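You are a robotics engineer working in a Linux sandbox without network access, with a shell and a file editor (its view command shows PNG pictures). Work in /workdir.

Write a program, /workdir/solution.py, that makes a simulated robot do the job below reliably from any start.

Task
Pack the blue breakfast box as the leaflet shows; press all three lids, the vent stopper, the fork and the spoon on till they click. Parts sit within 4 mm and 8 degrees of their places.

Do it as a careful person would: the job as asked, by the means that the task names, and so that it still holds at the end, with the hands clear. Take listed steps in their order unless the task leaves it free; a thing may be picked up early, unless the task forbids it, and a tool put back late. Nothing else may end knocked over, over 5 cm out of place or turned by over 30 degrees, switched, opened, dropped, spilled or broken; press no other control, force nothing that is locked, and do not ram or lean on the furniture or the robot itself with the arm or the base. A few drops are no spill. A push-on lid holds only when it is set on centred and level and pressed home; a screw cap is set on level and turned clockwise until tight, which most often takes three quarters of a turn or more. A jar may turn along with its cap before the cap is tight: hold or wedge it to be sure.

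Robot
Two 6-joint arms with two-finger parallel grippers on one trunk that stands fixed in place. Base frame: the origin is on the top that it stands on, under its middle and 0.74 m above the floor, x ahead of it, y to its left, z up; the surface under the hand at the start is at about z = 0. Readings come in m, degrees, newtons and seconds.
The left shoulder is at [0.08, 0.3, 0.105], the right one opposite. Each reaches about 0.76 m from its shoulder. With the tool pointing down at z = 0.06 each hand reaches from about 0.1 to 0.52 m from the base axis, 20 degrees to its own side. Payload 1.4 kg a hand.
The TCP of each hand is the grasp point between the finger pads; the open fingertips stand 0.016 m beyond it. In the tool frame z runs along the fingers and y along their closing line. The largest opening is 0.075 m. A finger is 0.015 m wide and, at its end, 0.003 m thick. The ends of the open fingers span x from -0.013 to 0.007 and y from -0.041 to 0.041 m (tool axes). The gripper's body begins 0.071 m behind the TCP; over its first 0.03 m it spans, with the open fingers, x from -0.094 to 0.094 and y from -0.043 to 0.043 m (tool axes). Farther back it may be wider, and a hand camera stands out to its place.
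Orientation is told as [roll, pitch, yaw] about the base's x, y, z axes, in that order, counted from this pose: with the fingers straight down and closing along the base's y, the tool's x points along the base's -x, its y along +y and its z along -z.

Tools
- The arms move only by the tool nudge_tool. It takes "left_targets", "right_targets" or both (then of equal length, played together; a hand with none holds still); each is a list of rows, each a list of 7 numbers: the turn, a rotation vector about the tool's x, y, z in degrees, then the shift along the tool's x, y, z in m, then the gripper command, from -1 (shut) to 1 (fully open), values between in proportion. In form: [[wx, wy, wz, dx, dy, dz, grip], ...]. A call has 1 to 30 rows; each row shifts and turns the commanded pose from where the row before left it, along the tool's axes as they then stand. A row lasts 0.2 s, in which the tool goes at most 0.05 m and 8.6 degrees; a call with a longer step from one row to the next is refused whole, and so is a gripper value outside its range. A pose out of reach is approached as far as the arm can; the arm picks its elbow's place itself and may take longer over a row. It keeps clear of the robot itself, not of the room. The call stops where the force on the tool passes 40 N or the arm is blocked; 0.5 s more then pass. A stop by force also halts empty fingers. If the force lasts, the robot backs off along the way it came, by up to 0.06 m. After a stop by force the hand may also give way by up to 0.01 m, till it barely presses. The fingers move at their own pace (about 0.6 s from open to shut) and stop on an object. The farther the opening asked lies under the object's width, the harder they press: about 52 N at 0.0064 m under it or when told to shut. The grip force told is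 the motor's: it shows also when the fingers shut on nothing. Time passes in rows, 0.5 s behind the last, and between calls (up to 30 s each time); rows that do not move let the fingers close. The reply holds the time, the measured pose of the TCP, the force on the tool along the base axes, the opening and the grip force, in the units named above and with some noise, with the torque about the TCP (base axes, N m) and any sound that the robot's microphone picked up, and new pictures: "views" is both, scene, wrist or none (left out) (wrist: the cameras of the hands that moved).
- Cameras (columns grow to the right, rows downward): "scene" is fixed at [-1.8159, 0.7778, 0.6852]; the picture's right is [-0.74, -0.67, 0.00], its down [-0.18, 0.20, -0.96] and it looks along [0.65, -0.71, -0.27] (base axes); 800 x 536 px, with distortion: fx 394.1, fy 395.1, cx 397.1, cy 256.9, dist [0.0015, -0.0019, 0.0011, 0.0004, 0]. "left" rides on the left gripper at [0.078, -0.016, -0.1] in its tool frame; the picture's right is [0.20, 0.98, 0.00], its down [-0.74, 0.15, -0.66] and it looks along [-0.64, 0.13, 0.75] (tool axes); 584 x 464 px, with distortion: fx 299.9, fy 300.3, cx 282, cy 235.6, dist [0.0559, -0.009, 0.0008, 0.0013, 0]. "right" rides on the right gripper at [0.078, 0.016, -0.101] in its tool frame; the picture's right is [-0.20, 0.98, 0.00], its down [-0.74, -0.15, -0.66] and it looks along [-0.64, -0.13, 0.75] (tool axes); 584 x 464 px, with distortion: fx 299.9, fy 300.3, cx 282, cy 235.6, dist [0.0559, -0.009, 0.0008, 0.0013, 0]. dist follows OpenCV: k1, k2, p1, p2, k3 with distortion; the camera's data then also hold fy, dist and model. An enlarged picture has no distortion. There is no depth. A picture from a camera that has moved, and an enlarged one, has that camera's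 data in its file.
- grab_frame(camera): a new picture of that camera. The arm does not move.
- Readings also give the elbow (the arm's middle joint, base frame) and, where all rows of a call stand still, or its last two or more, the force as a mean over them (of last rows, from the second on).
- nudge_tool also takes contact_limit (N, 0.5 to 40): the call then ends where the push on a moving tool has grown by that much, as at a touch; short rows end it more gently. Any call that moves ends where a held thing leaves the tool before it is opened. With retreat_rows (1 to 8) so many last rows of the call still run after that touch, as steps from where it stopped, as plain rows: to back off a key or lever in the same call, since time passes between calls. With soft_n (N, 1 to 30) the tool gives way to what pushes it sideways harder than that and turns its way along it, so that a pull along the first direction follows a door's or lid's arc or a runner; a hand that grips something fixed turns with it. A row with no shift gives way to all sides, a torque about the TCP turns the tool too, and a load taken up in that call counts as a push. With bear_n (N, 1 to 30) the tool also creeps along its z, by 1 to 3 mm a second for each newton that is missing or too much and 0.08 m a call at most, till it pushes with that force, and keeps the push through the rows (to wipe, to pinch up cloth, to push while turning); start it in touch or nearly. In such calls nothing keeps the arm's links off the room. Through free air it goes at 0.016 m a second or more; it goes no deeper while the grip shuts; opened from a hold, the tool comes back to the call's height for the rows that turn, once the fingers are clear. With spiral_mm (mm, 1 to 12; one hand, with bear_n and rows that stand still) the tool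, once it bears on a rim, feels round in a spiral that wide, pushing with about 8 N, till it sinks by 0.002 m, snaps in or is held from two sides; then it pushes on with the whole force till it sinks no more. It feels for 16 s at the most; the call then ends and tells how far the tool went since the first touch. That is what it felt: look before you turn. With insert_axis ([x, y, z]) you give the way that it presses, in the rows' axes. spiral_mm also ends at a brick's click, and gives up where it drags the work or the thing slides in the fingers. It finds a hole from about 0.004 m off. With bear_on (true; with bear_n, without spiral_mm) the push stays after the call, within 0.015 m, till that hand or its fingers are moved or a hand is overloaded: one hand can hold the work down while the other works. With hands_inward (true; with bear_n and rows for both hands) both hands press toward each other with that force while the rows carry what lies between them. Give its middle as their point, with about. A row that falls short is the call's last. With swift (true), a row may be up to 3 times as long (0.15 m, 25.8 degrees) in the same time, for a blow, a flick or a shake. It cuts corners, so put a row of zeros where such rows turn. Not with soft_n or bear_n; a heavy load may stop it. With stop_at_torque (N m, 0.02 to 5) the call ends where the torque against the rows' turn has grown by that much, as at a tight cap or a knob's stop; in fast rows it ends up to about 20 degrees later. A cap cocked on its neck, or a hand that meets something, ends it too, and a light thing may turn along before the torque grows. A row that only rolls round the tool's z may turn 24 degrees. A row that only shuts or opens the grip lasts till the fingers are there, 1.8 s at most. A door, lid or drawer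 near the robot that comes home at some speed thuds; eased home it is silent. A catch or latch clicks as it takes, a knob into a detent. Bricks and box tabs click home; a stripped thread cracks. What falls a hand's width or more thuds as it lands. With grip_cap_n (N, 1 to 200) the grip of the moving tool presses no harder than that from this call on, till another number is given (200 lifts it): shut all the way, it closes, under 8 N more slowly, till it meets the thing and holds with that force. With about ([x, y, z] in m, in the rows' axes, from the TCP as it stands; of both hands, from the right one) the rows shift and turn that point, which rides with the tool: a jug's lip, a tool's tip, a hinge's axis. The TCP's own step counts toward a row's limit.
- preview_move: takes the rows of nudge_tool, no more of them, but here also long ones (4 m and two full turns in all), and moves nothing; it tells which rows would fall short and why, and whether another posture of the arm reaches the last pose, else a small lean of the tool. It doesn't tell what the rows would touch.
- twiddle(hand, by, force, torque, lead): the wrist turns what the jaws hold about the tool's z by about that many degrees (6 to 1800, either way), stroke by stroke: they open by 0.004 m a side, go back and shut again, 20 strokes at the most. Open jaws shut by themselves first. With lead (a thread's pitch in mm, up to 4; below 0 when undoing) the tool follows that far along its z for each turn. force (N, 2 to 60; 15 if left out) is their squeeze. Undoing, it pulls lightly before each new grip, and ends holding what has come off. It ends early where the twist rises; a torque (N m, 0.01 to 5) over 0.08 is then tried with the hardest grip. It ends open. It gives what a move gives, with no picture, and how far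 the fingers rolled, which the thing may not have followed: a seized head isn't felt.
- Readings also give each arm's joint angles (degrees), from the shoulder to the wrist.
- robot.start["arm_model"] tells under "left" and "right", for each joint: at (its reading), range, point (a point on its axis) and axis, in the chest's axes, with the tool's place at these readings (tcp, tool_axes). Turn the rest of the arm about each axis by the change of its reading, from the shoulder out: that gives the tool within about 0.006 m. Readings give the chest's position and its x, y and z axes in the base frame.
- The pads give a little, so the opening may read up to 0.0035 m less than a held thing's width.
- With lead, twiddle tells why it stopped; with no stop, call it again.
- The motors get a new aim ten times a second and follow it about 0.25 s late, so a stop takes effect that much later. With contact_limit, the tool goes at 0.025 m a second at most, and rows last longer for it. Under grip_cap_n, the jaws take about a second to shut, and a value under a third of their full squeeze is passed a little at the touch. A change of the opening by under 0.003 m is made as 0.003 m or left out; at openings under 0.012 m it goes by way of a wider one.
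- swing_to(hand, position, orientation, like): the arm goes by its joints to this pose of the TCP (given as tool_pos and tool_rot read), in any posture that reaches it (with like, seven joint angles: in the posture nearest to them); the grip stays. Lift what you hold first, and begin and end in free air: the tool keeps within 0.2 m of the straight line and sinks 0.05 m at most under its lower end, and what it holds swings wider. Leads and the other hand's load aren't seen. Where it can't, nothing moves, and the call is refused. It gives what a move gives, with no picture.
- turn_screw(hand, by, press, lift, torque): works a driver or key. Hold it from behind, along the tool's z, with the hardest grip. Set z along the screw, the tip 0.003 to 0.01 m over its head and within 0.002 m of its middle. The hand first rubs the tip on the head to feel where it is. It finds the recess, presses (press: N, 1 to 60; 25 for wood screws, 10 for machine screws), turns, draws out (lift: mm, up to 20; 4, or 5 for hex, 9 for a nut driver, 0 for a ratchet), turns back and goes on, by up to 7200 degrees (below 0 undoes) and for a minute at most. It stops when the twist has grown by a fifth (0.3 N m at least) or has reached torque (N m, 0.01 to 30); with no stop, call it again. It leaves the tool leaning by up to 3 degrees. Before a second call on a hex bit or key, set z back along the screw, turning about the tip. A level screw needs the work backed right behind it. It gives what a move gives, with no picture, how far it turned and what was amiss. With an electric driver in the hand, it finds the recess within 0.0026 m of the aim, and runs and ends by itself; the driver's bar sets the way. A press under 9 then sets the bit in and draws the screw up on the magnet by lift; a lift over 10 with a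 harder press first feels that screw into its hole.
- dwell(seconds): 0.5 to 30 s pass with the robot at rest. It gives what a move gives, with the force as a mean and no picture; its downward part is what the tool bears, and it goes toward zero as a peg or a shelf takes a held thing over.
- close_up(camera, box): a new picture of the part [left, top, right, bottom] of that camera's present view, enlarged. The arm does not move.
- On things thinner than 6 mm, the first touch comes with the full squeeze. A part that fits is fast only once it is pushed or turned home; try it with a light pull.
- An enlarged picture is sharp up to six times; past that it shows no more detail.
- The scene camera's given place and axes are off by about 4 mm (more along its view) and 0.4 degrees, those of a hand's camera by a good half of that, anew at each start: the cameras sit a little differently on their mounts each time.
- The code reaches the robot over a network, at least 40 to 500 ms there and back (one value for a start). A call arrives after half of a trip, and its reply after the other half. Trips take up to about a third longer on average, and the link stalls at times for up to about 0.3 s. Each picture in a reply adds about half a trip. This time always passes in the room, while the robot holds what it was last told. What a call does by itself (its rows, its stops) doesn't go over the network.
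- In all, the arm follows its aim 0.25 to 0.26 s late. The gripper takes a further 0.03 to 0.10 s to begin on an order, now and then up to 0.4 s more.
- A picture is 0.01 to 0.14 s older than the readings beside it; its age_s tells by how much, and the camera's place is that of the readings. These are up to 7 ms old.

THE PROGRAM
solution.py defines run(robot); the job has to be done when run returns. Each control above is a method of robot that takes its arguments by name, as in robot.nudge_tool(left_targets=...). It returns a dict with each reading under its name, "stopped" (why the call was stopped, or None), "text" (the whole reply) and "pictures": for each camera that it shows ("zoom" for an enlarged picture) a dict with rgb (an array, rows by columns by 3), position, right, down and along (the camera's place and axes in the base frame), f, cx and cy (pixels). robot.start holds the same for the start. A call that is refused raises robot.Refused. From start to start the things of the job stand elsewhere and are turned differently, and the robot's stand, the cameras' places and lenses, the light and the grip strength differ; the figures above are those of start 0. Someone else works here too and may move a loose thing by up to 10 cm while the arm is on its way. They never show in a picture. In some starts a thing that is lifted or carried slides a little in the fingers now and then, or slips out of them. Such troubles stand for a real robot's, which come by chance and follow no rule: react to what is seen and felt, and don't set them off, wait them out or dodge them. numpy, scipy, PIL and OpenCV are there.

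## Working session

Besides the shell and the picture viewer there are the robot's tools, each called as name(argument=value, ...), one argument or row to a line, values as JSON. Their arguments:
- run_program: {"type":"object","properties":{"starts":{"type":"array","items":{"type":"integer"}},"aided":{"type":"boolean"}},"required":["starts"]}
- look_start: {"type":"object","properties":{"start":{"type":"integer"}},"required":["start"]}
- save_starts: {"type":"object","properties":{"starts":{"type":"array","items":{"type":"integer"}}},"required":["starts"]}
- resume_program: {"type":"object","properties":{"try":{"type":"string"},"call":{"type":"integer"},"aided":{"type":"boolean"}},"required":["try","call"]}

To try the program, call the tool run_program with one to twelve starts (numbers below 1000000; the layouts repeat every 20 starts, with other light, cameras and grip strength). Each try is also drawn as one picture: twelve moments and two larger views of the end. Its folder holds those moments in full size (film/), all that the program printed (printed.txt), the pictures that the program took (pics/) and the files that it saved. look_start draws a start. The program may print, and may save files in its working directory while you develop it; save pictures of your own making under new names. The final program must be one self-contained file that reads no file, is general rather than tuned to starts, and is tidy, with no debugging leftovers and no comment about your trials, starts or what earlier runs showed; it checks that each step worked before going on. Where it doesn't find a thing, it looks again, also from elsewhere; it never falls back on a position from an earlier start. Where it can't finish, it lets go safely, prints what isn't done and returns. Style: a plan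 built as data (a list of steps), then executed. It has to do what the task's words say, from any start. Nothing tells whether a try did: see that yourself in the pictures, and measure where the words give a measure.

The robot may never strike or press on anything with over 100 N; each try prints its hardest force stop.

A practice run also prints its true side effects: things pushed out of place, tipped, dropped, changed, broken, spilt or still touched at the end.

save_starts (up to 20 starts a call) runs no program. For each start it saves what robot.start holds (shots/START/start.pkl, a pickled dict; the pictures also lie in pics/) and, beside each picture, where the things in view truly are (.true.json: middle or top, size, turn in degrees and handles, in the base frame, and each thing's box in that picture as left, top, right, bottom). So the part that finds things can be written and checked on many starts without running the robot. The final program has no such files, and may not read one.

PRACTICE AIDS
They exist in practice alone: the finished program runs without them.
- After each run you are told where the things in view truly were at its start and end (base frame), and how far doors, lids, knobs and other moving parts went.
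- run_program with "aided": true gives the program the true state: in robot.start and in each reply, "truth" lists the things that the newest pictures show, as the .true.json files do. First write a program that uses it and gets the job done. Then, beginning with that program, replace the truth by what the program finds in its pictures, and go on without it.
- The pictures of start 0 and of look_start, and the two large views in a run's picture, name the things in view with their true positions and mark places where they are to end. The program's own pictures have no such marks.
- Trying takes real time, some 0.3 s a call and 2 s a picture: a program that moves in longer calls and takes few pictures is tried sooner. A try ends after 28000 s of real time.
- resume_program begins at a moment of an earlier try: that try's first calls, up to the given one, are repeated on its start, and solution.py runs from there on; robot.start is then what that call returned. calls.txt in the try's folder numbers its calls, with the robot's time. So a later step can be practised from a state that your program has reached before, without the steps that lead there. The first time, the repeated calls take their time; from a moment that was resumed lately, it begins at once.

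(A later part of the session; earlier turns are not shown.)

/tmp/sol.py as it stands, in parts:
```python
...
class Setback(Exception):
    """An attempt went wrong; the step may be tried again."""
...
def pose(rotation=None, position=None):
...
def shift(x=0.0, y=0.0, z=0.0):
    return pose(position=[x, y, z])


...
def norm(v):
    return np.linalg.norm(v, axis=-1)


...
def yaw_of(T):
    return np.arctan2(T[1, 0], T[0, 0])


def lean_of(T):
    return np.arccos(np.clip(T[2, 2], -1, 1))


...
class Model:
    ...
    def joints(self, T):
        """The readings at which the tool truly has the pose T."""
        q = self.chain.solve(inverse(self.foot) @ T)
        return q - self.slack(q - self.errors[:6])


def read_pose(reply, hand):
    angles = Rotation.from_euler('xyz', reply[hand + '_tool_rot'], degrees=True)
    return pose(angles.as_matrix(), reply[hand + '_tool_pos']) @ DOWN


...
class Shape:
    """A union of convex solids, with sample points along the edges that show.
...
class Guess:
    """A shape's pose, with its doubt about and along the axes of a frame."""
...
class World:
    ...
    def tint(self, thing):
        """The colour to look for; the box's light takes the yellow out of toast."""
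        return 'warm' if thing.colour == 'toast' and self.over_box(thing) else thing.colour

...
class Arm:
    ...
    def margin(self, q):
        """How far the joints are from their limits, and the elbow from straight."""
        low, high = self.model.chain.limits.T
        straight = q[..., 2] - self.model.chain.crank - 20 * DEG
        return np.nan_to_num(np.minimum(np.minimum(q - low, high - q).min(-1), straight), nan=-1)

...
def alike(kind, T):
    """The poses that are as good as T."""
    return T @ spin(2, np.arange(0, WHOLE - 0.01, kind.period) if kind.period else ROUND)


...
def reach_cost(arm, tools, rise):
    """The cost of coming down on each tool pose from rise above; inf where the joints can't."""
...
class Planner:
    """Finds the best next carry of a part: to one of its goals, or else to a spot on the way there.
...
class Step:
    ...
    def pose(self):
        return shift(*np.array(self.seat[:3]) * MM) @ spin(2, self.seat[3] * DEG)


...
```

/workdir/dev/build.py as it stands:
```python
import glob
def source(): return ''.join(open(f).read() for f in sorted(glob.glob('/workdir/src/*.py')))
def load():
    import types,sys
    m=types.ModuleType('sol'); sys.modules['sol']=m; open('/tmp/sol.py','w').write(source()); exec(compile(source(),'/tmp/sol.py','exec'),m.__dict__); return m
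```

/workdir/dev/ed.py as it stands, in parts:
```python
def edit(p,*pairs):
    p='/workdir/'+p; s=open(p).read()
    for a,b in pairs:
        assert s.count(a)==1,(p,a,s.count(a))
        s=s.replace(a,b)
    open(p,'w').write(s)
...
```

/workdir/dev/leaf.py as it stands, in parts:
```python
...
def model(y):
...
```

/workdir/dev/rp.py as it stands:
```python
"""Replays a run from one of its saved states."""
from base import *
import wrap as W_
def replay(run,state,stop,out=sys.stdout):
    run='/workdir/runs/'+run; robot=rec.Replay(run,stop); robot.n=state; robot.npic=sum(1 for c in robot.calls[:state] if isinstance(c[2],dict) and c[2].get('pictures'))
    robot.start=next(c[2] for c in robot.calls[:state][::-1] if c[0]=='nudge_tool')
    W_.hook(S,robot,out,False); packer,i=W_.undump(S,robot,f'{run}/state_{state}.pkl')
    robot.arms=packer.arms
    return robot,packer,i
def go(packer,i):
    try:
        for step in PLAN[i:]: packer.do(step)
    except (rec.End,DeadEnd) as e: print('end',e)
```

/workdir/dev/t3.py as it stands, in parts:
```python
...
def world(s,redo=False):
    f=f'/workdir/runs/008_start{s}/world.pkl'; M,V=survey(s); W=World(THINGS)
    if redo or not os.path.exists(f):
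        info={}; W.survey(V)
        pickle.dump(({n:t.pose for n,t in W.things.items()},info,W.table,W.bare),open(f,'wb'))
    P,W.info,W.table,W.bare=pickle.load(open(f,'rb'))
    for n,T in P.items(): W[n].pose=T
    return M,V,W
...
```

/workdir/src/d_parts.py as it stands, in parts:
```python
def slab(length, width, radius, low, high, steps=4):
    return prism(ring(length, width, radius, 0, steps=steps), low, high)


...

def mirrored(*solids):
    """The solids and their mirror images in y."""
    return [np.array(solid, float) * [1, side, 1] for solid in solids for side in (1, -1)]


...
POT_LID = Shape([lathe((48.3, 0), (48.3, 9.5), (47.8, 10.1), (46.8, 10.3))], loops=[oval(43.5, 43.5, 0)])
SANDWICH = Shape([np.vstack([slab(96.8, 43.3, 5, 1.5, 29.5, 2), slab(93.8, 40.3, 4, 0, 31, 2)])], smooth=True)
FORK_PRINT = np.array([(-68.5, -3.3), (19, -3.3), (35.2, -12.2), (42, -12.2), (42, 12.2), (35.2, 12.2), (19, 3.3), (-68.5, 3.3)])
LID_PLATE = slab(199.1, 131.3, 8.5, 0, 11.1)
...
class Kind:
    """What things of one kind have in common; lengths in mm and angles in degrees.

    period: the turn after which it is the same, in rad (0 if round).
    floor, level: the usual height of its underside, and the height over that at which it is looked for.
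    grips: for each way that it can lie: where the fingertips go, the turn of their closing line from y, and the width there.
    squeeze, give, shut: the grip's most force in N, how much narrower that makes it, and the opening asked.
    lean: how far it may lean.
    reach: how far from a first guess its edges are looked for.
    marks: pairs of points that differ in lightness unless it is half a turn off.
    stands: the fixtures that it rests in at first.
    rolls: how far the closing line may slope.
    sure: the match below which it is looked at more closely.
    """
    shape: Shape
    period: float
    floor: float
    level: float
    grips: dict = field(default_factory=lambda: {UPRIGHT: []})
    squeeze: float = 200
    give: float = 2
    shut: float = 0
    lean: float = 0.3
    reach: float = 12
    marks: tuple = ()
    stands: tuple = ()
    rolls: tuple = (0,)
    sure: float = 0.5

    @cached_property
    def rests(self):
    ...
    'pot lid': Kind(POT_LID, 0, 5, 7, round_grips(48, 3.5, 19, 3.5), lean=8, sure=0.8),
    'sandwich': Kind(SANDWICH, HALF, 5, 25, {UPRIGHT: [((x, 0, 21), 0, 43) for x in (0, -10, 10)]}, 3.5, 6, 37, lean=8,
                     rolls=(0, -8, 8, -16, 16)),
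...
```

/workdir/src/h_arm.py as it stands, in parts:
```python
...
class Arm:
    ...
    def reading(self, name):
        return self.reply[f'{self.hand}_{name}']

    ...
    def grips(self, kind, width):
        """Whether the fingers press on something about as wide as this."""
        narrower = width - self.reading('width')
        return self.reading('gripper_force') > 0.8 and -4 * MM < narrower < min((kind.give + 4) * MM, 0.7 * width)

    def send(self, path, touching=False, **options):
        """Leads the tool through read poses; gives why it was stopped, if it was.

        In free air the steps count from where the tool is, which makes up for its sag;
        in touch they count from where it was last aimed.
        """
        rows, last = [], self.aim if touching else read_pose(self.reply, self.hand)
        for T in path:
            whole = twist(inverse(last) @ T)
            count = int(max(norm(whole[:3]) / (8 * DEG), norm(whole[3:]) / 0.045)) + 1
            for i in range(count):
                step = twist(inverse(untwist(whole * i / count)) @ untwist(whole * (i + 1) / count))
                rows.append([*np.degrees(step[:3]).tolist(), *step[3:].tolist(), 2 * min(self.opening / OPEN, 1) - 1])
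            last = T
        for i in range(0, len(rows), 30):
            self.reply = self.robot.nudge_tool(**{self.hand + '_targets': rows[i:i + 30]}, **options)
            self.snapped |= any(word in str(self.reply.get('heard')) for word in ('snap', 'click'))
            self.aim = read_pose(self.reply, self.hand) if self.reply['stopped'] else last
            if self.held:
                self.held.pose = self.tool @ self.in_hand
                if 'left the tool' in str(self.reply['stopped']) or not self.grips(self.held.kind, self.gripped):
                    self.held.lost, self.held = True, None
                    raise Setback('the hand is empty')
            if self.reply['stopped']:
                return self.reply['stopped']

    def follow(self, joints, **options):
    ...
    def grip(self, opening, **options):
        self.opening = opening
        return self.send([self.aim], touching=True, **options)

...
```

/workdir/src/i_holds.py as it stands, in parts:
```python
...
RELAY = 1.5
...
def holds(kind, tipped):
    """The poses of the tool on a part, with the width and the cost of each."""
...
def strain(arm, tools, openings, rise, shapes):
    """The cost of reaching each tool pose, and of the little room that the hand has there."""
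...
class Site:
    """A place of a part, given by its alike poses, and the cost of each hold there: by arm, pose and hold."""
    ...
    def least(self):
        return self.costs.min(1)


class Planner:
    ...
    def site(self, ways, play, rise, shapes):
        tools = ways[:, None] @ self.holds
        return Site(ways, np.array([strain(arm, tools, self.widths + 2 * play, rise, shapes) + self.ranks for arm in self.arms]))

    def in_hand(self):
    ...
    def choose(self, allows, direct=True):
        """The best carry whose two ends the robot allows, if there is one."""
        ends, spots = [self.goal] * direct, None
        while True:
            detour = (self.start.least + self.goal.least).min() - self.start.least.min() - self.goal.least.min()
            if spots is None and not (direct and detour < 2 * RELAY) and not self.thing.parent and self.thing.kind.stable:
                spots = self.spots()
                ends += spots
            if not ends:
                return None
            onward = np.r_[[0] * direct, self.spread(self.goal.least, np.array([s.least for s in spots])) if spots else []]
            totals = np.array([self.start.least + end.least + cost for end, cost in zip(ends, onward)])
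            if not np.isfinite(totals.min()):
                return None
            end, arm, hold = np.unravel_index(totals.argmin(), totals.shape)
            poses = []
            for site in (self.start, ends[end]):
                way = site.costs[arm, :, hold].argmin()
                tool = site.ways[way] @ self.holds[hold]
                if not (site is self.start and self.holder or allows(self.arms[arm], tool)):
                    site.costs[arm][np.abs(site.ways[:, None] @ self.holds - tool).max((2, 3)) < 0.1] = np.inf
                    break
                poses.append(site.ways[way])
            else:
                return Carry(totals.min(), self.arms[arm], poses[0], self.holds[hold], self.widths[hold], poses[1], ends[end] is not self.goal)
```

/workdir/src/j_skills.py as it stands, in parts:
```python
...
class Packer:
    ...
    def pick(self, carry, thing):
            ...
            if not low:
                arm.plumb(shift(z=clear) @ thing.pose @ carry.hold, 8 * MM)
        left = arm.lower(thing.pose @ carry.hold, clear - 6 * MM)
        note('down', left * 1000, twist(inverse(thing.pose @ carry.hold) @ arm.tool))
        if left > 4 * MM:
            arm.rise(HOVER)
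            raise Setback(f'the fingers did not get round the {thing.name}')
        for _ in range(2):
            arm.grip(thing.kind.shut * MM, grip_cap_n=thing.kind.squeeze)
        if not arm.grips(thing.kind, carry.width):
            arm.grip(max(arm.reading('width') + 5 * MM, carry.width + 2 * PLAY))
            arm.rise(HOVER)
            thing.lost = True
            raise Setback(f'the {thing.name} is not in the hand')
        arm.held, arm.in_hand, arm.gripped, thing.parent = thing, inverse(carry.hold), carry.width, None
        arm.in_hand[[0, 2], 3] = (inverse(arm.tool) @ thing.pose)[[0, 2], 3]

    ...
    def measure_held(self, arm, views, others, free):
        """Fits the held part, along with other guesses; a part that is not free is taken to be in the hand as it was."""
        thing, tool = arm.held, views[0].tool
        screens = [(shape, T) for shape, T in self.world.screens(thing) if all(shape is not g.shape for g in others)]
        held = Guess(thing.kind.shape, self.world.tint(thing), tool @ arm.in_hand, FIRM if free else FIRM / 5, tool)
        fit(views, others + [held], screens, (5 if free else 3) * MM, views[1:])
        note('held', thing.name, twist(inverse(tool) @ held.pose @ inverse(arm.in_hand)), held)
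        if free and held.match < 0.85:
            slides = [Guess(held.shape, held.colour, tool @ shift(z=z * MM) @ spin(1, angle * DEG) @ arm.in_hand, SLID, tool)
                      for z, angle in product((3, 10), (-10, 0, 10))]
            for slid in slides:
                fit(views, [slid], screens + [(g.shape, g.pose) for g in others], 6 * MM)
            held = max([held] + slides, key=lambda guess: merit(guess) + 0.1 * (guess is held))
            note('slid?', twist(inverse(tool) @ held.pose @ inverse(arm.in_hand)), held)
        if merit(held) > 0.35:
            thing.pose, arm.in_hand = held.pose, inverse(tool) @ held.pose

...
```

```bash
cd /workdir; cat dev/wrap.py dev/stub.py lg nl; cat dev/base.py | head -80
```

```text
"""Runs the built program with a log."""
import os; os.environ['OMP_NUM_THREADS']=os.environ['OPENBLAS_NUM_THREADS']='1'
import sys,time,traceback,pickle,numpy as np,cv2
cv2.setNumThreads(1)
import build,rec
np.set_printoptions(precision=1,suppress=True,linewidth=200)
NAMES={'box':'breakfast box','first sandwich':'sandwich','second sandwich':'sandwich','red pot':'red dip pot','green pot':'green dip pot','stopper':'vent stopper'}
def consts(S):
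    out={n:v for n,v in vars(S).items() if isinstance(v,S.Shape)}; out.update({'K'+n:k for n,k in S.KINDS.items()}); return out
def dump(S,packer,robot,name):
    ids={id(v):n for n,v in consts(S).items()}; ids[id(robot)]='robot'
    class P(pickle.Pickler):
        def persistent_id(s,o):
            if isinstance(o,S.View): return 'none'
            if isinstance(o,dict) and 'pictures' in o: return 'reply'
            return ids.get(id(o))
    P(open(name,'wb')).dump(packer)
def undump(S,robot,name):
    c=consts(S); c.update(robot=robot,none=None,reply=robot.start)
    class U(pickle.Unpickler):
        def persistent_load(s,n): return c[n]
    return U(open(name,'rb')).load()
def hook(S,robot,f,states=True):
    U=np.r_[[S.DEG]*3,[S.MM]*3]
    def fmt(w):
        if isinstance(w,S.Guess): return 'm%.2f s%.0f'%(w.match,w.seen*1000)
        if isinstance(w,np.ndarray) and w.shape==(6,): return '['+' '.join('%.1f'%x for x in w/U)+']'
        if isinstance(w,float): return '%.3g'%w
        if isinstance(w,tuple) and w and w[0]=='truth': return versus(*w[1:])
        return str(w)
    def true(thing,T):
        c=[t for t in robot.truth or [] if t['name'].endswith(NAMES.get(thing.name,thing.name))]
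        return min(c,key=lambda t:S.norm(np.array(t['centre'])-T[:3,3])) if c else None
    def versus(thing,T,box):
        M=T@S.shift(*thing.kind.shape.middle); e=S.inverse(box.pose)@M; per=thing.kind.period
        out='est(%.1f %.1f %.1f %.1f)'%(*e[:3,3]*1000,S.wrap(S.yaw_of(e),per/1.999)/S.DEG if per else 0)
        a,b=true(thing,M),true(box,box.pose)
        if a and b:
            y=b['yaw']*S.DEG; y+=np.pi*(abs(S.wrap(y-S.yaw_of(box.pose)))>2)
            p=S.apply(S.inverse(S.shift(*b['centre'])@S.shift(z=-0.028)@S.spin(2,y)),np.array(a['centre']))[0]*1000
            out+=' true(%.1f %.1f %.1f %.0f t%.0f)'%(*p,S.wrap(a['yaw']-b['yaw'],90) if per else 0,a['tilt'])
        return out
    def note(*w): print('#%d/%d'%(robot.n,robot.npic),*map(fmt,w),file=f,flush=True)
    S.note=note; send=S.Arm.send
    def logged(arm,rows,**o):
        r=send(arm,rows,**o); R=arm.reply; extra={k:v for k,v in R.items() if k not in('text','pictures','stopped','t','truth','stops so far') and not k.startswith(('left_','right_','chest','stopped in')) and 'joints allow' not in k and 'head pan' not in k}
        print('   .%d %s n%d'%(robot.n,arm.hand[0],len(rows)),' '.join('%s=%s'%(k[:4],v) for k,v in o.items() if k not in('touching','insert_axis')),np.array(arm.reading('tool_pos'))*1000,'F',np.array(arm.reading('ft_force')).round(),'w%.1f g%.0f'%(arm.reading('width')*1000,arm.reading('gripper_force')),(r or '').replace('stopped in ','').replace('the force on the tool ','')[:70],str(extra or '')[:300],file=f,flush=True)
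        return r
    S.Arm.send=logged
    do=S.Packer.do
    def saved(packer,step):
        note('STEP',step.part)
        if states: dump(S,(packer,S.PLAN.index(step)),robot,'state_%d.pkl'%robot.n)
        return do(packer,step)
    S.Packer.do=saved
def run(robot):
    S=build.load(); open('source.py','w').write(build.source()); robot=rec.Rec(robot); f=open('log.txt','w'); hook(S,robot,f)
    try:
        if robot.start['t']>1:
            def off(l):
                r=next(c[2] for c in rec.load('/workdir/runs/'+l[0])[1][:int(l[1])][::-1] if c[0]=='nudge_tool'); return sum(np.abs(np.subtract(r[k],robot.start[k])).sum() for k in ('left_tool_pos','right_tool_pos'))+abs(r['t']-robot.start['t'])*1e-3
            l=min((l.split() for l in open('/workdir/dev/resume.txt') if l.strip()),key=off); print(l,file=f)
            packer,i=undump(S,robot,'/workdir/runs/%s/state_%s.pkl'%(l[0],l[1]))
            if not hasattr(packer.world,'clutter'):
                W=packer.world; unknown=W.table*(1-W.bare)*(sum(S.footprint(*item) for item in W.shapes())==0); W.clutter=cv2.dilate(cv2.morphologyEx(unknown.astype(np.float32),cv2.MORPH_OPEN,np.ones((15,15))),np.ones((9,9)))
            S.PLAN[:]=S.PLAN[i:i+int(l[2])]; packer.survey=lambda:None
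            S.Packer.__new__=staticmethod(lambda *a:packer); S.Packer.__init__=lambda *a:None; S.Packer.survey=lambda s:None; del packer.survey
        S.run(robot)
    except Exception: traceback.print_exc(file=f); f.flush(); print(traceback.format_exc()[-300:])
import sys; sys.path.insert(0,'/workdir/dev')
from wrap import run
#!/bin/bash
# lg run from to [width] : log lines whose call number lies in the range
awk -v a=${2:-0} -v b=${3:-99999} '{s=$1; gsub(/[#.]/,"",s); split(s,n,"/"); if (s !~ /^[0-9]/ || (n[1]+0>=a && n[1]+0<=b)) print}' /workdir/runs/$1/log.txt | sed -E 's/  +/ /g; s/\[ /[/g; s/-0\.0/0/g; s/\.0\b//g; s/([0-9])\. /\1 /g; s/([0-9])\.\]/\1]/g' | cut -c1-${4:-200}
#!/bin/bash
# nl run... : the main notes of runs
for r in "$@"; do echo "== $r"; /workdir/lg $r 0 99999 ${W:-150} | grep -E "${P:-STEP|carry|setback|orient|slid|found|find|pressed|seated|Error|allows}" ; done
import os; os.environ['OMP_NUM_THREADS']=os.environ['OPENBLAS_NUM_THREADS']='1'
import sys,pickle,time,glob,json
import numpy as np,cv2
cv2.setNumThreads(1)
import build,rec; S=build.load()
from sol import *
np.set_printoptions(precision=2,suppress=True,linewidth=200)
SURV=(0,1,2,3,4,5,6,8,9,10,13,15); HANDS=('left','right'); U6=np.r_[[DEG]*3,[MM]*3]
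def hcat(ims):
    H=max(i.shape[0] for i in ims); return np.hstack([np.pad(i,((0,H-i.shape[0]),(0,4),(0,0))) for i in ims])
def vcat(ims):
    W=max(i.shape[1] for i in ims); return np.vstack([np.pad(i,((0,4),(0,W-i.shape[1]),(0,0))) for i in ims])
def grid(ims,n): return vcat([hcat(ims[i:i+n]) for i in range(0,len(ims),n)])
def save(im,n='a'): cv2.imwrite(f'/workdir/v/{n}.png',im[:,:,::-1])
def survey(s,redo=False):
    run=f'/workdir/runs/008_start{s}'; st,calls=rec.load(run); M={h:Model(st,h) for h in HANDS}
    V=[View(M[k['camera']],M[k['camera']].chain.solve(read_pose(p[2],k['camera'])),0.075,rec.withrgb(r)['pictures']['zoom']) for p,(n,k,r) in zip(calls,calls[1:]) if n=='close_up']
    if redo or not os.path.exists(run+'/cal.pkl'):
        t=time.time(); cnt=calibrate([V[:8],V[8:]]); print(s,cnt,'%.1fs'%(time.time()-t))
        pickle.dump(([(m.errors,m.wood) for m in M.values()],[v.camera for v in V]),open(run+'/cal.pkl','wb'))
    E,C=pickle.load(open(run+'/cal.pkl','rb'))
    for m,(e,w) in zip(M.values(),E): m.set(e); m.wood=w
    for v,c in zip(V,C): v.place(c)
    return M,V
def truth(s):
    out={}
    for f in glob.glob(f'/workdir/shots/{s}/pics/*.true.json'):
        for t in json.load(open(f))['things']: out[(t['name'],tuple(t['centre']))]=t
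    return list(out.values())
def draw(view,items,k=1,crop=None,screens=()):
    im=view.rgb; x0=y0=0
    if crop is not None:
        p=view.pixels(crop); x0,y0=np.clip(p.min(0)-8,0,view.size-10).astype(int); x1,y1=np.clip(p.max(0)+8,10,view.size).astype(int); im=im[y0:max(y1,y0+9),x0:max(x1,x0+9)]
        if k>20: k=k/max(im.shape[:2])
    im=cv2.resize(im,None,fx=k,fy=k,interpolation=cv2.INTER_CUBIC)
    for sh,T in items:
        i,o,outer=sh.edges(apply(inverse(T),view.eye)[0]); P=apply(T,sh.points[i]); ok=view.shows(P,list(screens))
        for p,u in zip((view.pixels(P[ok])-[x0,y0]+0.5)*k-0.5,outer[ok]): cv2.circle(im,(int(p[0]*8),int(p[1]*8)),7,(0,255,255) if u else (255,0,255),-1,cv2.LINE_AA,3)
    return im
def survey_of(run):
    run='/workdir/runs/'+run; st,calls=rec.load(run); M={h:Model(st,h) for h in HANDS}; calls=calls[:34]
    V=[View(M[k['camera']],M[k['camera']].chain.solve(read_pose(p[2],k['camera'])),0.075,rec.withrgb(r)['pictures']['zoom']) for p,(n,k,r) in zip(calls,calls[1:]) if n=='close_up'][:16]
    if not os.path.exists(run+'/cal.pkl'):
        calibrate([V[:8],V[8:]]); pickle.dump(([(m.errors,m.wood) for m in M.values()],[v.camera for v in V]),open(run+'/cal.pkl','wb'))
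    E,C=pickle.load(open(run+'/cal.pkl','rb'))
    for m,(e,w) in zip(M.values(),E): m.set(e); m.wood=w
    for v,c in zip(V,C): v.place(c); v.calibrated=True
    W=World(THINGS); W.fixtures=[(POLE,M['left'].foot)]+[(FOOT,m.foot@shift(*m.chain.base[:2])) for m in M.values()]
    return W,V
```

```bash
cd /workdir; P="STEP|carry|setback|Stopped|seated" ./nl 028_start26 028_start35 | tail -70; ls runs/028_start26 runs/028_start35
```

```text
== 028_start26
#34/16 STEP long divider
#34/16 carry long divider ('left', 0.9, '', 0, 0)
#63/25 seated [0 0 0 -0.3 -0.5 0] est(21.8 -0.5 26.8 0) true(22 -1 27 0 t0)
#63/25 STEP short divider
#63/25 carry short divider ('left', 0.8, '', 0, 0)
#92/34 seated [0 0 0.1 0.2 0.2 0] est(57.7 -0.2 26.8 0.2) true(58 0 27 0 t0)
#92/34 STEP red pot
#92/34 carry red pot ('left', 1.7, '', 0, 0)
#122/43 seated [0 0 0.1 0.5 0.5 0.1] est(57.5 -30 22 0) true(58 -30 22 0 t0)
#122/43 STEP green pot
#122/43 carry green pot ('left', 2.1, '', 10, 10)
#152/52 seated [0 0 0.1 -0.7 -0.8 0.2] est(58.8 29.8 22.1 0) true(59 31 22 0 t0)
#152/52 STEP red pot lid
#152/52 carry red pot lid ('left', 1.3, '', 0, 0)
#183/61 seated [0.1 0 0 0.2 1.4 1] est(56.6 -30.3 38.1 0) true(57 -30 37 0 t0)
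#183/61 STEP green pot lid
#183/61 carry green pot lid ('left', 1.2, '', 0, 0)
#219/70 seated [0 0 -0.1 -1.3 -0.2 1.1] est(58.2 29.2 38.3 0) true(58 30 37 0 t0)
#219/70 STEP first sandwich
#219/70 carry first sandwich ('left', 2.5, '', 10, 10)
#247/79 seated [0 0 0.1 1.2 3.1 0.2] est(-36.3 -23.9 20.7 0.1) true(-37 -24 20 0 t0)
#247/79 carry first sandwich ('left', 3, '', 0, 0)
#262/82 seated [0 0 -0.2 0.1 0.2 0.1] est(-37.4 -26.8 20.6 -0.2) true(-38 -27 20 0 t0)
#262/82 STEP second sandwich
#262/82 carry second sandwich None
== 028_start35
#34/16 STEP long divider
#34/16 carry long divider ('left', 1.5, '', 10, 10)
#63/25 seated [0 0 0.1 0.1 0.4 0] est(22.2 0.4 26.8 0.1) true(22.2 0.1 27 0 t0)
#63/25 STEP short divider
#63/25 carry short divider ('left', 1.3, '', 0, 0)
#90/34 seated [0 0 0 0.7 -0.3 0] est(57.2 -0.7 26.8 0.1) true(57.7 -1 27 0 t0)
#90/34 STEP red pot
#90/34 carry red pot ('left', 2, '', 10, 10)
#120/43 seated [0 -0.1 0.1 0.7 0.2 0] est(57.8 -29.9 21.9 0) true(57.9 -31.2 22 0 t0)
#120/43 STEP green pot
#120/43 carry green pot ('left', 2.5, '', 7, 20)
#148/52 seated [0 0.1 0.1 -0.3 0 -0.1] est(58 30.3 21.8 0) true(58.3 30.4 22 0 t0)
#148/52 STEP red pot lid
#151/52 carry red pot lid ('left', 6.3, 'relay', 7, 30)
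#166/54 carry red pot lid ('left', 1.4, '', 0, 0)
#205/63 seated [0 -0.1 0.1 -0.4 0.3 0.9] est(57.7 -30.9 38.1 0) true(57.9 -31.2 37 0 t0)
#205/63 STEP green pot lid
#205/63 carry green pot lid ('left', 1.8, '', 10, 10)
#238/72 seated [0 0 0 -0.6 -0.3 0.4] est(58.3 29.9 37.6 0) true(58.5 29.4 37 0 t0)
#238/72 STEP first sandwich
#238/72 carry first sandwich ('left', 2.5, '', 10, 10)
#265/81 seated [0.3 0 -0.8 -3.4 -2.6 0.3] est(-40.9 -29.7 20.8 -0.8) true(-41.2 -30 20 -1 t0)
#265/81 carry first sandwich None
runs/028_start26:
calls.pkl
calls.txt
film
film.png
log.txt
pics
printed.txt
solution.py
source.py
state_122.pkl
state_152.pkl
state_183.pkl
state_219.pkl
state_262.pkl
state_34.pkl
state_63.pkl
state_92.pkl

runs/028_start35:
calls.pkl
calls.txt
film
film.png
log.txt
pics
printed.txt
solution.py
source.py
state_120.pkl
state_148.pkl
state_205.pkl
state_238.pkl
state_34.pkl
state_63.pkl
state_90.pkl
```

```bash
cd /workdir; cat > dev/t8.py <<'EOF'
from rp import *
robot,packer,i=replay('028_start26',262,None,open('/tmp/x.log','w'))
W=packer.world; t=W['second sandwich']
print(t.pose[:3,3]*1000, yaw_of(t.pose)/DEG, lean_of(t.pose)/DEG, t.pose[:3,2])
print('box',W['box'].pose[:3,3]*1000,yaw_of(W['box'].pose)/DEG)
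for n,o in W.things.items():
    if o.pose is not None and norm(o.pose[:2,3]-t.pose[:2,3])<0.25: print(n,o.pose[:3,3]*1000,yaw_of(o.pose)/DEG)
step=PLAN[i]
P=Planner(W,packer.arms,t,alike(t.kind,W['box'].pose@step.pose),0.066)
print(np.isfinite(P.start.costs).sum((1,2)),np.isfinite(P.goal.costs).sum((1,2)))
arm=packer.arms[0]
tools=P.start.ways[:,None]@P.holds
for w in range(1):
  for h in range(len(P.holds)):
    T=tools[w,h]; m=[arm.margin(arm.model.joints(shift(z=z)@T)) for z in (0,0.03)]
    if min(m)>-5*DEG: print(h,np.round(T[:3,2],2),np.round(T[:3,0],2),np.round(np.array(m)/DEG),reach_cost(arm,T[None],0.03),P.start.costs[0,w,h], np.round(arm.model.joints(T)/DEG))
EOF
./py t8.py
```

```text
[477.5 556.9   7.4] -53.5133181581984 10.470485220833941 [0.2 0.  1. ]
box [300.8 202.8  -0.2] -90.6287635131914
one board [313.1 484.5  -0.5] -0.6456294790197223
second sandwich [477.5 556.9   7.4] -53.5133181581984
[0 0] [108   0]
3 [ 0.   0.1 -1. ] [-0.6  0.8  0.1] [16.  9.] [1.2] inf [24. 49. 58. 72. -7. 78.]
8 [ 0.1  0.  -1. ] [-0.6  0.8 -0.1] [18. 11.] [0.2] inf [28. 46. 61. 70.  3. 82.]
13 [-0.1  0.3 -1. ] [-0.6  0.8  0.3] [13.  6.] [2.] inf [ 21.  53.  53.  75. -17.  75.]
18 [ 0.2 -0.1 -1. ] [-0.5  0.8 -0.2] [19. 12.] [0.7] inf [32. 44. 62. 69. 13. 86.]
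23 [-0.2  0.4 -0.9] [-0.6  0.7  0.4] [ 7. -0.] [inf] inf [ 19.  58.  46.  81. -27.  70.]
28 [ 0.3 -0.3 -0.9] [-0.5  0.8 -0.4] [19. 12.] [1.5] inf [36. 44. 63. 69. 24. 90.]
38 [ 0.4 -0.4 -0.8] [-0.4  0.7 -0.6] [17. 10.] [3.6] inf [40. 46. 62. 71. 35. 94.]
48 [ 0.5 -0.5 -0.8] [-0.4  0.7 -0.6] [15.  9.] [4.3] inf [41. 47. 61. 73. 40. 97.]
58 [ 0.5 -0.5 -0.7] [-0.3  0.6 -0.7] [13.  6.] [5.3] inf [ 43.  49.  59.  75.  45. 100.]
69 [ 0.   0.1 -1. ] [ 0.6 -0.8 -0.1] [18. 12.] [0.2] inf [ 35.  45.  63.  70.  -6. -91.]
74 [-0.1  0.3 -1. ] [ 0.6 -0.8 -0.3] [16.  9.] [1.9] inf [ 31.  45.  60.  72. -16. -95.]
79 [ 0.1  0.  -1. ] [ 0.6 -0.8  0.1] [20. 13.] [0.1] inf [ 39.  45.  63.  68.   5. -87.]
84 [-0.2  0.4 -0.9] [ 0.6 -0.7 -0.4] [12.  5.] [3.4] inf [ 28.  48.  57.  76. -26. -99.]
89 [ 0.2 -0.1 -1. ] [ 0.5 -0.8  0.2] [20. 13.] [0.4] inf [ 42.  47.  63.  68.  15. -84.]
94 [-0.3  0.5 -0.8] [ 0.5 -0.6 -0.6] [ 6. -2.] [inf] inf [  24.   52.   51.   82.  -36. -105.]
99 [ 0.3 -0.3 -0.9] [ 0.5 -0.8  0.4] [18. 12.] [1.] inf [ 45.  50.  61.  70.  25. -80.]
109 [ 0.4 -0.4 -0.8] [ 0.4 -0.7  0.6] [15.  9.] [3.1] inf [ 48.  54.  57.  73.  35. -75.]
119 [ 0.5 -0.5 -0.8] [ 0.4 -0.7  0.6] [13.  7.] [3.9] inf [ 49.  57.  55.  75.  40. -73.]
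129 [ 0.5 -0.5 -0.7] [ 0.3 -0.6  0.7] [10.  4.] [5.] inf [ 51.  61.  52.  78.  44. -70.]
133 [ 0.   0.1 -1. ] [-0.6  0.8  0.1] [17. 10.] [1.2] inf [26. 48. 59. 71. -7. 80.]
138 [ 0.1  0.  -1. ] [-0.6  0.8 -0.1] [18. 11.] [0.2] inf [29. 45. 61. 70.  3. 83.]
143 [-0.1  0.3 -1. ] [-0.6  0.8  0.3] [14.  7.] [1.9] inf [ 22.  52.  55.  74. -17.  76.]
148 [ 0.2 -0.1 -1. ] [-0.5  0.8 -0.2] [19. 12.] [0.7] inf [33. 44. 62. 69. 14. 87.]
153 [-0.2  0.4 -0.9] [-0.6  0.7  0.4] [9. 2.] [inf] inf [ 20.  57.  49.  79. -27.  72.]
158 [ 0.3 -0.3 -0.9] [-0.5  0.8 -0.4] [18. 11.] [1.5] inf [37. 45. 62. 70. 24. 91.]
168 [ 0.4 -0.4 -0.8] [-0.4  0.7 -0.6] [16.  9.] [3.7] inf [41. 46. 61. 72. 35. 96.]
178 [ 0.5 -0.5 -0.8] [-0.4  0.7 -0.6] [14.  7.] [4.5] inf [43. 48. 59. 74. 40. 99.]
188 [ 0.5 -0.5 -0.7] [-0.3  0.6 -0.7] [11.  4.] [5.7] inf [ 44.  50.  57.  77.  45. 102.]
199 [ 0.   0.1 -1. ] [ 0.6 -0.8 -0.1] [18. 12.] [0.2] inf [ 36.  44.  63.  70.  -6. -90.]
204 [-0.1  0.3 -1. ] [ 0.6 -0.8 -0.3] [16.  9.] [1.9] inf [ 32.  45.  61.  72. -16. -94.]
209 [ 0.1  0.  -1. ] [ 0.6 -0.8  0.1] [19. 12.] [0.1] inf [ 40.  45.  63.  69.   5. -86.]
214 [-0.2  0.4 -0.9] [ 0.6 -0.7 -0.4] [13.  6.] [3.2] inf [ 29.  47.  58.  75. -26. -98.]
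219 [ 0.2 -0.1 -1. ] [ 0.5 -0.8  0.2] [19. 12.] [0.4] inf [ 43.  47.  62.  69.  15. -82.]
224 [-0.3  0.5 -0.8] [ 0.5 -0.6 -0.6] [ 7. -0.] [inf] inf [  25.   51.   53.   81.  -36. -104.]
229 [ 0.3 -0.3 -0.9] [ 0.5 -0.8  0.4] [17. 11.] [1.1] inf [ 47.  51.  60.  71.  25. -78.]
239 [ 0.4 -0.4 -0.8] [ 0.4 -0.7  0.6] [14.  7.] [3.3] inf [ 49.  55.  56.  74.  35. -74.]
249 [ 0.5 -0.5 -0.8] [ 0.4 -0.7  0.6] [11.  5.] [4.3] inf [ 51.  58.  53.  77.  40. -71.]
259 [ 0.5 -0.5 -0.7] [ 0.3 -0.6  0.7] [8. 2.] [inf] inf [ 52.  62.  49.  80.  44. -68.]
263 [ 0.   0.1 -1. ] [-0.6  0.8  0.1] [16.  9.] [1.3] inf [23. 49. 56. 72. -7. 77.]
268 [ 0.1  0.  -1. ] [-0.6  0.8 -0.1] [18. 11.] [0.2] inf [27. 46. 60. 70.  3. 81.]
273 [-0.1  0.3 -1. ] [-0.6  0.8  0.3] [12.  4.] [2.3] inf [ 20.  54.  51.  76. -17.  74.]
278 [ 0.2 -0.1 -1. ] [-0.5  0.8 -0.2] [20. 13.] [0.7] inf [30. 45. 62. 68. 13. 84.]
283 [-0.2  0.4 -0.9] [-0.6  0.7  0.4] [ 6. -2.] [inf] inf [ 17.  60.  44.  82. -27.  69.]
288 [ 0.3 -0.3 -0.9] [-0.5  0.8 -0.4] [20. 13.] [1.5] inf [35. 44. 63. 68. 24. 88.]
298 [ 0.4 -0.4 -0.8] [-0.4  0.7 -0.6] [18. 12.] [2.6] inf [38. 46. 63. 70. 34. 93.]
308 [ 0.5 -0.5 -0.8] [-0.4  0.7 -0.6] [17. 10.] [4.2] inf [40. 47. 62. 71. 40. 95.]
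318 [ 0.5 -0.5 -0.7] [-0.3  0.6 -0.7] [15.  8.] [5.] inf [42. 48. 60. 73. 45. 98.]
329 [ 0.   0.1 -1. ] [ 0.6 -0.8 -0.1] [18. 12.] [0.2] inf [ 34.  45.  62.  70.  -6. -92.]
334 [-0.1  0.3 -1. ] [ 0.6 -0.8 -0.3] [15.  8.] [2.] inf [ 30.  46.  60.  73. -16. -96.]
339 [ 0.1  0.  -1. ] [ 0.6 -0.8  0.1] [20. 13.] [0.1] inf [ 37.  45.  64.  68.   5. -89.]
344 [-0.2  0.4 -0.9] [ 0.6 -0.7 -0.4] [11.  4.] [3.6] inf [  26.   49.   56.   77.  -26. -101.]
349 [ 0.2 -0.1 -1. ] [ 0.5 -0.8  0.2] [20. 14.] [0.4] inf [ 41.  46.  64.  68.  15. -85.]
354 [-0.3  0.5 -0.8] [ 0.5 -0.6 -0.6] [ 4. -4.] [inf] inf [  23.   54.   49.   84.  -36. -107.]
359 [ 0.3 -0.3 -0.9] [ 0.5 -0.8  0.4] [20. 13.] [1.] inf [ 44.  49.  62.  68.  25. -81.]
369 [ 0.4 -0.4 -0.8] [ 0.4 -0.7  0.6] [17. 11.] [2.] inf [ 47.  54.  59.  71.  35. -77.]
379 [ 0.5 -0.5 -0.8] [ 0.4 -0.7  0.6] [15.  9.] [3.7] inf [ 48.  56.  57.  73.  40. -74.]
389 [ 0.5 -0.5 -0.7] [ 0.3 -0.6  0.7] [13.  7.] [4.6] inf [ 49.  59.  54.  75.  45. -72.]
```

View /workdir/runs/028_start26/film.png

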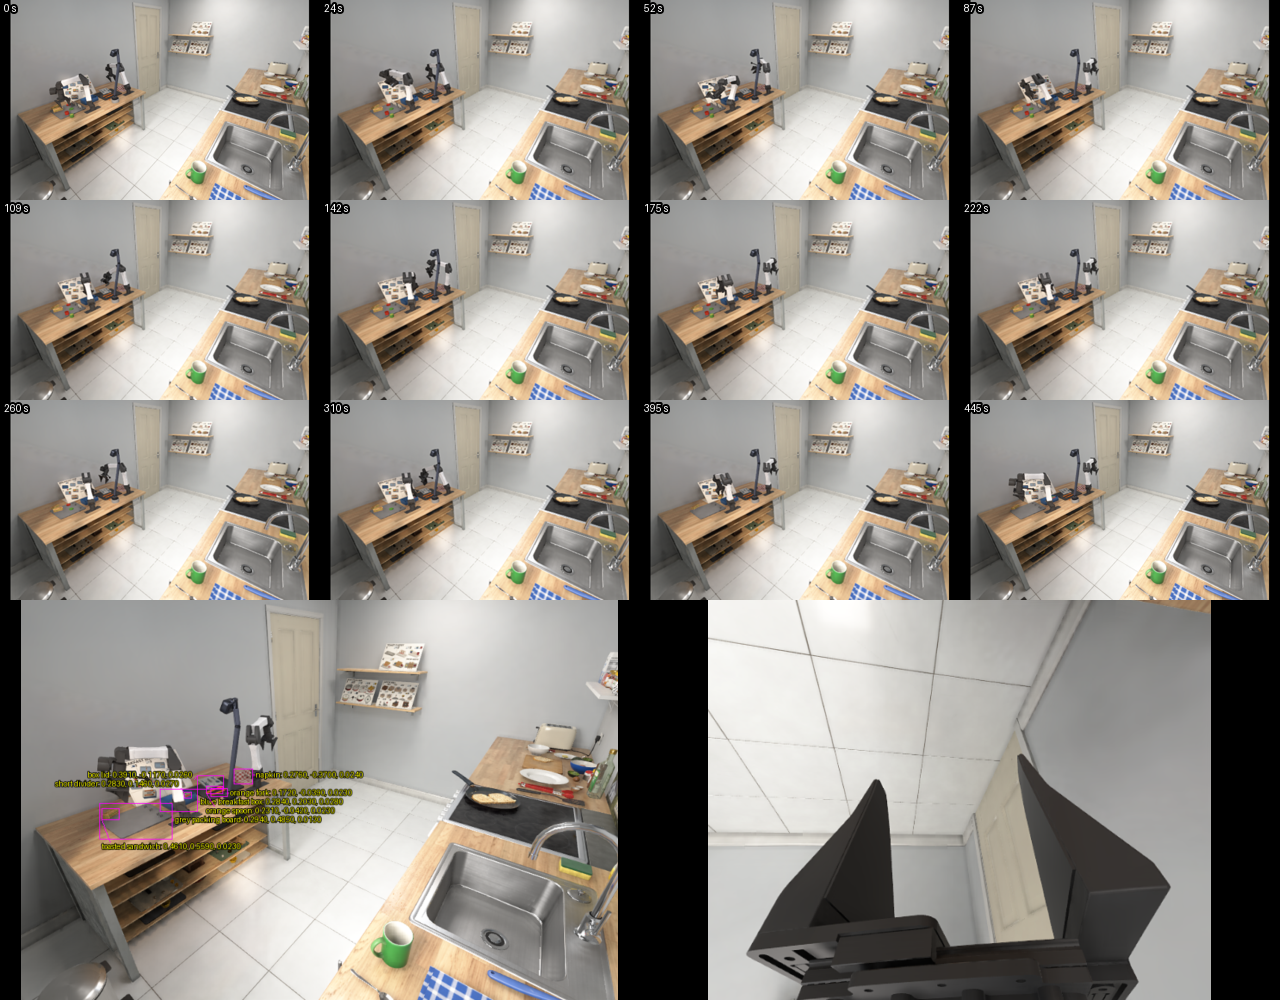

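```bash
cd /workdir; cp -r src src_bak_040; cat > dev/e1.py <<'EOF'
from ed import *
edit('src/d_parts.py',
('''SANDWICH = Shape([np.vstack([slab(96.8, 43.3, 5, 1.5, 29.5, 2), slab(93.8, 40.3, 4, 0, 31, 2)])], smooth=True)
''','''SANDWICH = sandwich(43.3)
'''),
('''def mirrored(''','''@cache
def sandwich(width):
    return Shape([np.vstack([slab(96.8, width, 5, 1.5, 29.5, 2), slab(93.8, width - 3, 4, 0, 31, 2)])], smooth=True)


def mirrored('''),
('''    squeeze, give, shut: the grip's most force in N, how much narrower that makes it, and the opening asked.
''','''    squeeze, give: the grip's most force in N, and how much narrower that makes it.
'''),
('''    shut: float = 0
''',''),
('3.5, 6, 37, lean=8','2, 6, lean=8'))
edit('src/h_arm.py',
('''        """Whether the fingers press on something about as wide as this."""
        narrower = width - self.reading('width')
        return self.reading('gripper_force') > 0.8 and -4 * MM < narrower < min((kind.give + 4) * MM, 0.7 * width)
''','''        """Whether the shut fingers have stopped on something about as wide as this."""
        return -4 * MM < width - self.reading('width') < min((kind.give + 4) * MM, 0.7 * width)
'''),
('''            self.aim = read_pose(self.reply, self.hand) if self.reply['stopped'] else last
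            if self.held:
                self.held.pose = self.tool @ self.in_hand
                if 'left the tool' in str(self.reply['stopped']) or not self.grips(self.held.kind, self.gripped):
                    self.held.lost, self.held = True, None
                    raise Setback('the hand is empty')
            if self.reply['stopped']:
                return self.reply['stopped']
''','''            stopped = self.reply['stopped']
            self.aim = read_pose(self.reply, self.hand) if stopped else last
            slipped = 'left the tool' in str(stopped)
            if slipped:
                self.reply = self.robot.dwell(seconds=1.5)
            if self.held:
                self.held.pose = self.tool @ self.in_hand
                if not self.grips(self.held.kind, self.gripped):
                    self.held.lost, self.held = True, None
                    raise Setback('the hand is empty')
            if slipped:
                return self.send(path[np.abs(path - self.aim).sum((1, 2)).argmin():], touching, **options)
            if stopped:
                return stopped
'''))
edit('src/i_holds.py',
('''        return Site(ways, np.array([strain(arm, tools, self.widths + 2 * play, rise, shapes) + self.ranks for arm in self.arms]))
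''','''        openings = self.widths + 2 * play + 30 * MM * np.abs(self.holds[:, 2, 1])
        return Site(ways, np.array([strain(arm, tools, openings, rise, shapes) + self.ranks for arm in self.arms]))
'''),
('''            detour = (self.start.least + self.goal.least).min() - self.start.least.min() - self.goal.least.min()
            if spots is None and not (direct and detour < 2 * RELAY) and not self.thing.parent and self.thing.kind.stable:
''','''            handy = (self.start.least + self.goal.least).min() < self.start.least.min() + self.goal.least.min() + 2 * RELAY
            if spots is None and not (direct and handy) and not self.thing.parent and self.thing.kind.stable:
'''))
edit('src/j_skills.py',
("arm.grip(thing.kind.shut * MM, grip_cap_n","arm.grip(0, grip_cap_n"),
('''        held = Guess(thing.kind.shape, self.world.tint(thing), tool''','''        shape = sandwich(round(arm.reading('width') / MM + 0.5)) if thing.kind.shape is SANDWICH else thing.kind.shape
        held = Guess(shape, self.world.tint(thing), tool'''))
EOF
./py e1.py; grep -n "dwell\|def __getattr__" -A3 dev/rec.py | head -30; cat dev/rec.py | head -60; cat dev/t7.py
```

```text
8:    def __getattr__(s,name):
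9-        def call(**k):
10-            s.n+=1
11-            try: r=getattr(s._r,name)(**k)
--
35:    def __getattr__(s,name):
36-        def call(**k):
37-            if s.n>=len(s.calls) or (s.stop and s.n>=s.stop): raise End()
38-            if name=='nudge_tool' and s.calls[s.n][0]!=name: return withrgb(dict(next(c[2] for c in s.calls[:s.n][::-1] if c[0]==name),stopped=None))
"""Records the robot's replies so that a try can be replayed offline."""
import pickle,glob,cv2,numpy as np
def strip(r):
    r=dict(r); r['pictures']={c:{k:v for k,v in p.items() if k!='rgb'} for c,p in r.get('pictures',{}).items()}; return r
class Rec:
    def __init__(s,robot):
        s._r=robot; s.Refused=robot.Refused; s.start=robot.start; s.f=open('calls.pkl','wb'); pickle.dump(strip(robot.start),s.f); s.n=0; s.npic=0; s.truth=None
    def __getattr__(s,name):
        def call(**k):
            s.n+=1
            try: r=getattr(s._r,name)(**k)
            except s.Refused as e:
                pickle.dump((name,k,str(e)),s.f); s.f.flush(); raise
            if r.get('pictures'): s.npic+=1; s.truth=r.get('truth')
            pickle.dump((name,k,strip(r)),s.f); s.f.flush(); return r
        return call
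def load(run):
    out=[]
    with open(run+'/calls.pkl','rb') as f:
        try:
            while True: out.append(pickle.load(f))
        except (EOFError,pickle.UnpicklingError): pass
    files=sorted(glob.glob(run+'/pics/*_zoom.png'),key=lambda f:int(f.split('/')[-1].split('_')[0])); i=int('zoom' in out[0]['pictures'])
    for name,k,r in out[1:]:
        if isinstance(r,dict) and 'zoom' in r['pictures']:
            r['pictures']['zoom']['file']=files[i] if i<len(files) else None; i+=1
    return out[0],out[1:]
def withrgb(r):
    r=dict(r); r['pictures']={c:dict(p,rgb=cv2.imread(p['file'])[:,:,::-1].copy()) for c,p in r['pictures'].items()}; return r
class End(BaseException): pass
class Replay:
    class Refused(Exception): pass
    def __init__(s,run,stop=None):
        s.start,s.calls=load(run); s.n=0; s.npic=0; s.stop=stop; s.truth=None; s.arms=[]
    def __getattr__(s,name):
        def call(**k):
            if s.n>=len(s.calls) or (s.stop and s.n>=s.stop): raise End()
            if name=='nudge_tool' and s.calls[s.n][0]!=name: return withrgb(dict(next(c[2] for c in s.calls[:s.n][::-1] if c[0]==name),stopped=None))
            while name=='close_up' and s.calls[s.n][0]=='nudge_tool':
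                for a in s.arms: a.reply=s.calls[s.n][2]
                s.n+=1
            if name=='nudge_tool':
                for a in s.arms: a.reply=s.calls[s.n][2]
            nm,kk,r=s.calls[s.n]; s.n+=1
            if nm!=name: raise End(f'call {s.n}: {name} but recorded {nm}')
            if isinstance(r,str): raise s.Refused(r)
            if r.get('pictures'): s.npic+=1; s.truth=r.get('truth')
            return withrgb(r)
        return call
from rp import *
def views_of(run,statefile,pics):
    run='/workdir/runs/'+run; st,calls=rec.load(run); robot=rec.Replay(run)
    packer,i=W_.undump(S,robot,f'{run}/{statefile}'); out=[]; n=0; last={}
    for name,k,r in calls:
        if name=='nudge_tool' and isinstance(r,dict): last=r
        if name=='close_up':
            n+=1
            if n in pics:
                a=[a for a in packer.arms if a.hand==k['camera']][0]; a.reply=last
                out.append(View(a.model,a.q,a.reading('width'),rec.withrgb(r)['pictures']['zoom']))
    return packer,out
if __name__=='__main__':
    S.note=lambda *w:print(*[('m%.2f s%.0f'%(x.match,x.seen*1000) if isinstance(x,Guess) else x) for x in w])
    packer,V=views_of('021_start1','state_0.pkl',(1,2,3)); W=packer.world; t=W['green pot']
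    g=W.orient(t,V); print(g.pose)
    ims=[draw(v,[(POT,g.pose)],480,apply(g.pose@shift(*POT.middle),(POT.corners-POT.middle)*1.4)) for v in V]
    g2=Guess(POT,'green',g.pose,doubt(8,10,20,6)); fit(V,[g2],[],8*MM,V[1:]); print(g2.match,g2.pose)
    ims+=[draw(v,[(POT,g2.pose)],480,apply(g.pose@shift(*POT.middle),(POT.corners-POT.middle)*1.4)) for v in V]
    save(grid(ims,3))
```

```bash
cd /workdir; grep -h -E "(search|sight|orient) (first|second) sandwich" runs/02[0-8]_start*/log.txt | awk '{print}' | cut -c1-120 | head -0; for r in runs/028_start*; do echo $r; grep -E "(search|sight|orient) (first|second) sandwich" $r/log.txt | cut -c1-110; done
```

```text
runs/028_start21
#34/16 search first sandwich [508.1 322.7   5.5] 10.7 m0.80 s464
#34/16 search second sandwich [151.7 456.6   0.2] 0.00253 m0.46 s747
#269/82 sight first sandwich [0.2 -0.9 -0.3 1.1 2.0 0.5] m0.49 s230
#271/83 sight first sandwich [-0.7 0.3 0.0 -0.1 -0.3 0.4] m0.45 s238
#295/90 sight first sandwich [-0.0 0.0 0.0 1.5 0.5 0.1] m1.00 s269
#303/93 orient second sandwich 0.00175 m0.59 s839
#305/94 sight second sandwich [0.0 0.0 -0.6 0.7 1.2 -0.1] m0.40 s265
#307/95 sight second sandwich [0.0 -0.0 0.2 0.1 0.1 0.3] m0.40 s258
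#331/102 sight second sandwich [0.0 -0.0 -0.9 -2.4 0.4 -0.0] m1.00 s247
#345/106 search second sandwich [290.5  47.8   4.2] 0.918 m0.37 s512
#353/110 search second sandwich [290.9  54.3   0. ] 0.000102 m0.41 s353
#359/113 orient second sandwich 0.259 m0.44 s390
runs/028_start26
#34/16 search first sandwich [378. 566.  10.] 0.00384 m0.74 s709
#34/16 search second sandwich [477.5 556.9   7.4] 10.5 m0.75 s563
#221/71 sight first sandwich [-0.0 -0.0 -0.1 0.2 -0.8 -0.4] m0.63 s247
#223/72 sight first sandwich [-0.1 0.0 0.1 0.1 0.6 -0.6] m0.66 s251
#247/79 sight first sandwich [-0.0 0.0 0.1 3.0 0.2 0.2] m1.00 s214
#262/82 sight first sandwich [-0.0 -0.0 -0.2 -0.1 0.0 0.1] m1.00 s214
runs/028_start34
#34/16 search first sandwich [465.  303.2   8.9] 13 m0.87 s565
#34/16 search second sandwich [400.3 437.    6.2] 6.34 m0.75 s816
#256/75 sight first sandwich [-0.3 0.6 -0.2 -1.2 -3.2 -0.4] m0.61 s269
#258/76 sight first sandwich [-0.3 0.7 0.0 0.6 0.3 -0.3] m0.64 s216
#271/77 sight first sandwich [-0.0 0.0 -0.1 0.7 0.1 -0.5] m0.44 s264
#273/78 sight first sandwich [-0.0 0.0 0.2 -0.2 -0.1 -0.5] m0.54 s258
#299/85 sight first sandwich [-0.0 0.0 -0.2 -0.9 2.1 0.2] m1.00 s267
#301/86 sight second sandwich [1.1 2.3 0.3 1.3 -3.7 1.5] m0.65 s264
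#303/87 sight second sandwich [-0.2 -0.3 0.1 -1.4 1.1 0.9] m0.57 s260
#330/94 search second sandwich [298.7  30.4   0. ] 0.000273 m0.37 s271
#336/97 orient second sandwich 0.817 m0.30 s282
#345/101 search second sandwich [293.7  18.6  10. ] 0.00449 m0.27 s907
#351/104 orient second sandwich 0.000694 m0.31 s326
#374/114 search second sandwich [293.7   7.8   0. ] 0.000768 m0.38 s418
#381/117 orient second sandwich 0.000237 m0.14 s148
runs/028_start35
#34/16 search first sandwich [472.3 348.7  10.1] 0.00114 m0.77 s647
#34/16 search second sandwich [164.5 137.   -0.1] 0.00241 m0.49 s892
#240/73 sight first sandwich [0.0 -0.0 -0.3 1.7 -0.2 0.6] m0.69 s259
#242/74 sight first sandwich [-0.0 -0.0 0.1 -0.0 -0.4 0.2] m0.55 s251
#265/81 sight first sandwich [-0.1 -0.2 -0.8 -2.1 3.8 0.3] m1.00 s279
runs/028_start36
#34/16 search first sandwich [397.3 325.6  10.1] 0.00125 m0.94 s518
#34/16 search second sandwich [422.6 220.9  10.1] 0.00125 m1.00 s535
#262/76 sight first sandwich [-0.0 -0.1 -0.0 1.4 -0.7 1.2] m0.97 s230
#264/77 sight first sandwich [-0.0 -0.0 -0.2 -0.5 -1.3 0.2] m0.96 s252
#287/84 sight first sandwich [-0.1 -0.1 0.1 1.8 -2.5 0.4] m1.00 s278
#303/87 sight first sandwich [-0.0 0.0 -0.1 -0.1 -0.4 0.2] m1.00 s269
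#307/88 sight second sandwich [0.0 -0.0 -0.1 0.9 -1.0 0.5] m0.96 s259
#309/89 sight second sandwich [0.0 -0.0 -0.1 0.1 0.0 0.3] m0.92 s250
#334/96 sight second sandwich [0.0 -0.1 1.0 1.8 -0.2 0.4] m0.89 s279
runs/028_start38
#34/16 search first sandwich [472.6 378.5  10.2] 0.00156 m0.92 s759
#34/16 search second sandwich [422.7 216.8  10. ] 0.00252 m0.86 s573
#237/73 sight first sandwich [0.0 0.0 0.2 0.6 0.9 0.2] m0.87 s260
#239/74 sight first sandwich [0.0 -0.0 -0.1 0.6 -0.7 0.5] m0.77 s251
#249/76 search first sandwich [474.  377.4   9.8] 8.43 m0.50 s554
#255/79 orient first sandwich 0.00462 m0.44 s833
#257/80 sight first sandwich [-0.0 -0.0 0.2 0.1 -3.5 -1.7] m0.65 s221
#259/81 sight first sandwich [0.0 -0.0 -0.3 1.7 -0.7 -0.5] m0.64 s251
#284/88 sight first sandwich [-0.0 -0.0 -0.2 4.8 0.9 0.2] m0.42 s234
#300/91 sight first sandwich [0.0 -0.0 -0.2 -2.0 2.2 0.0] m0.41 s269
```

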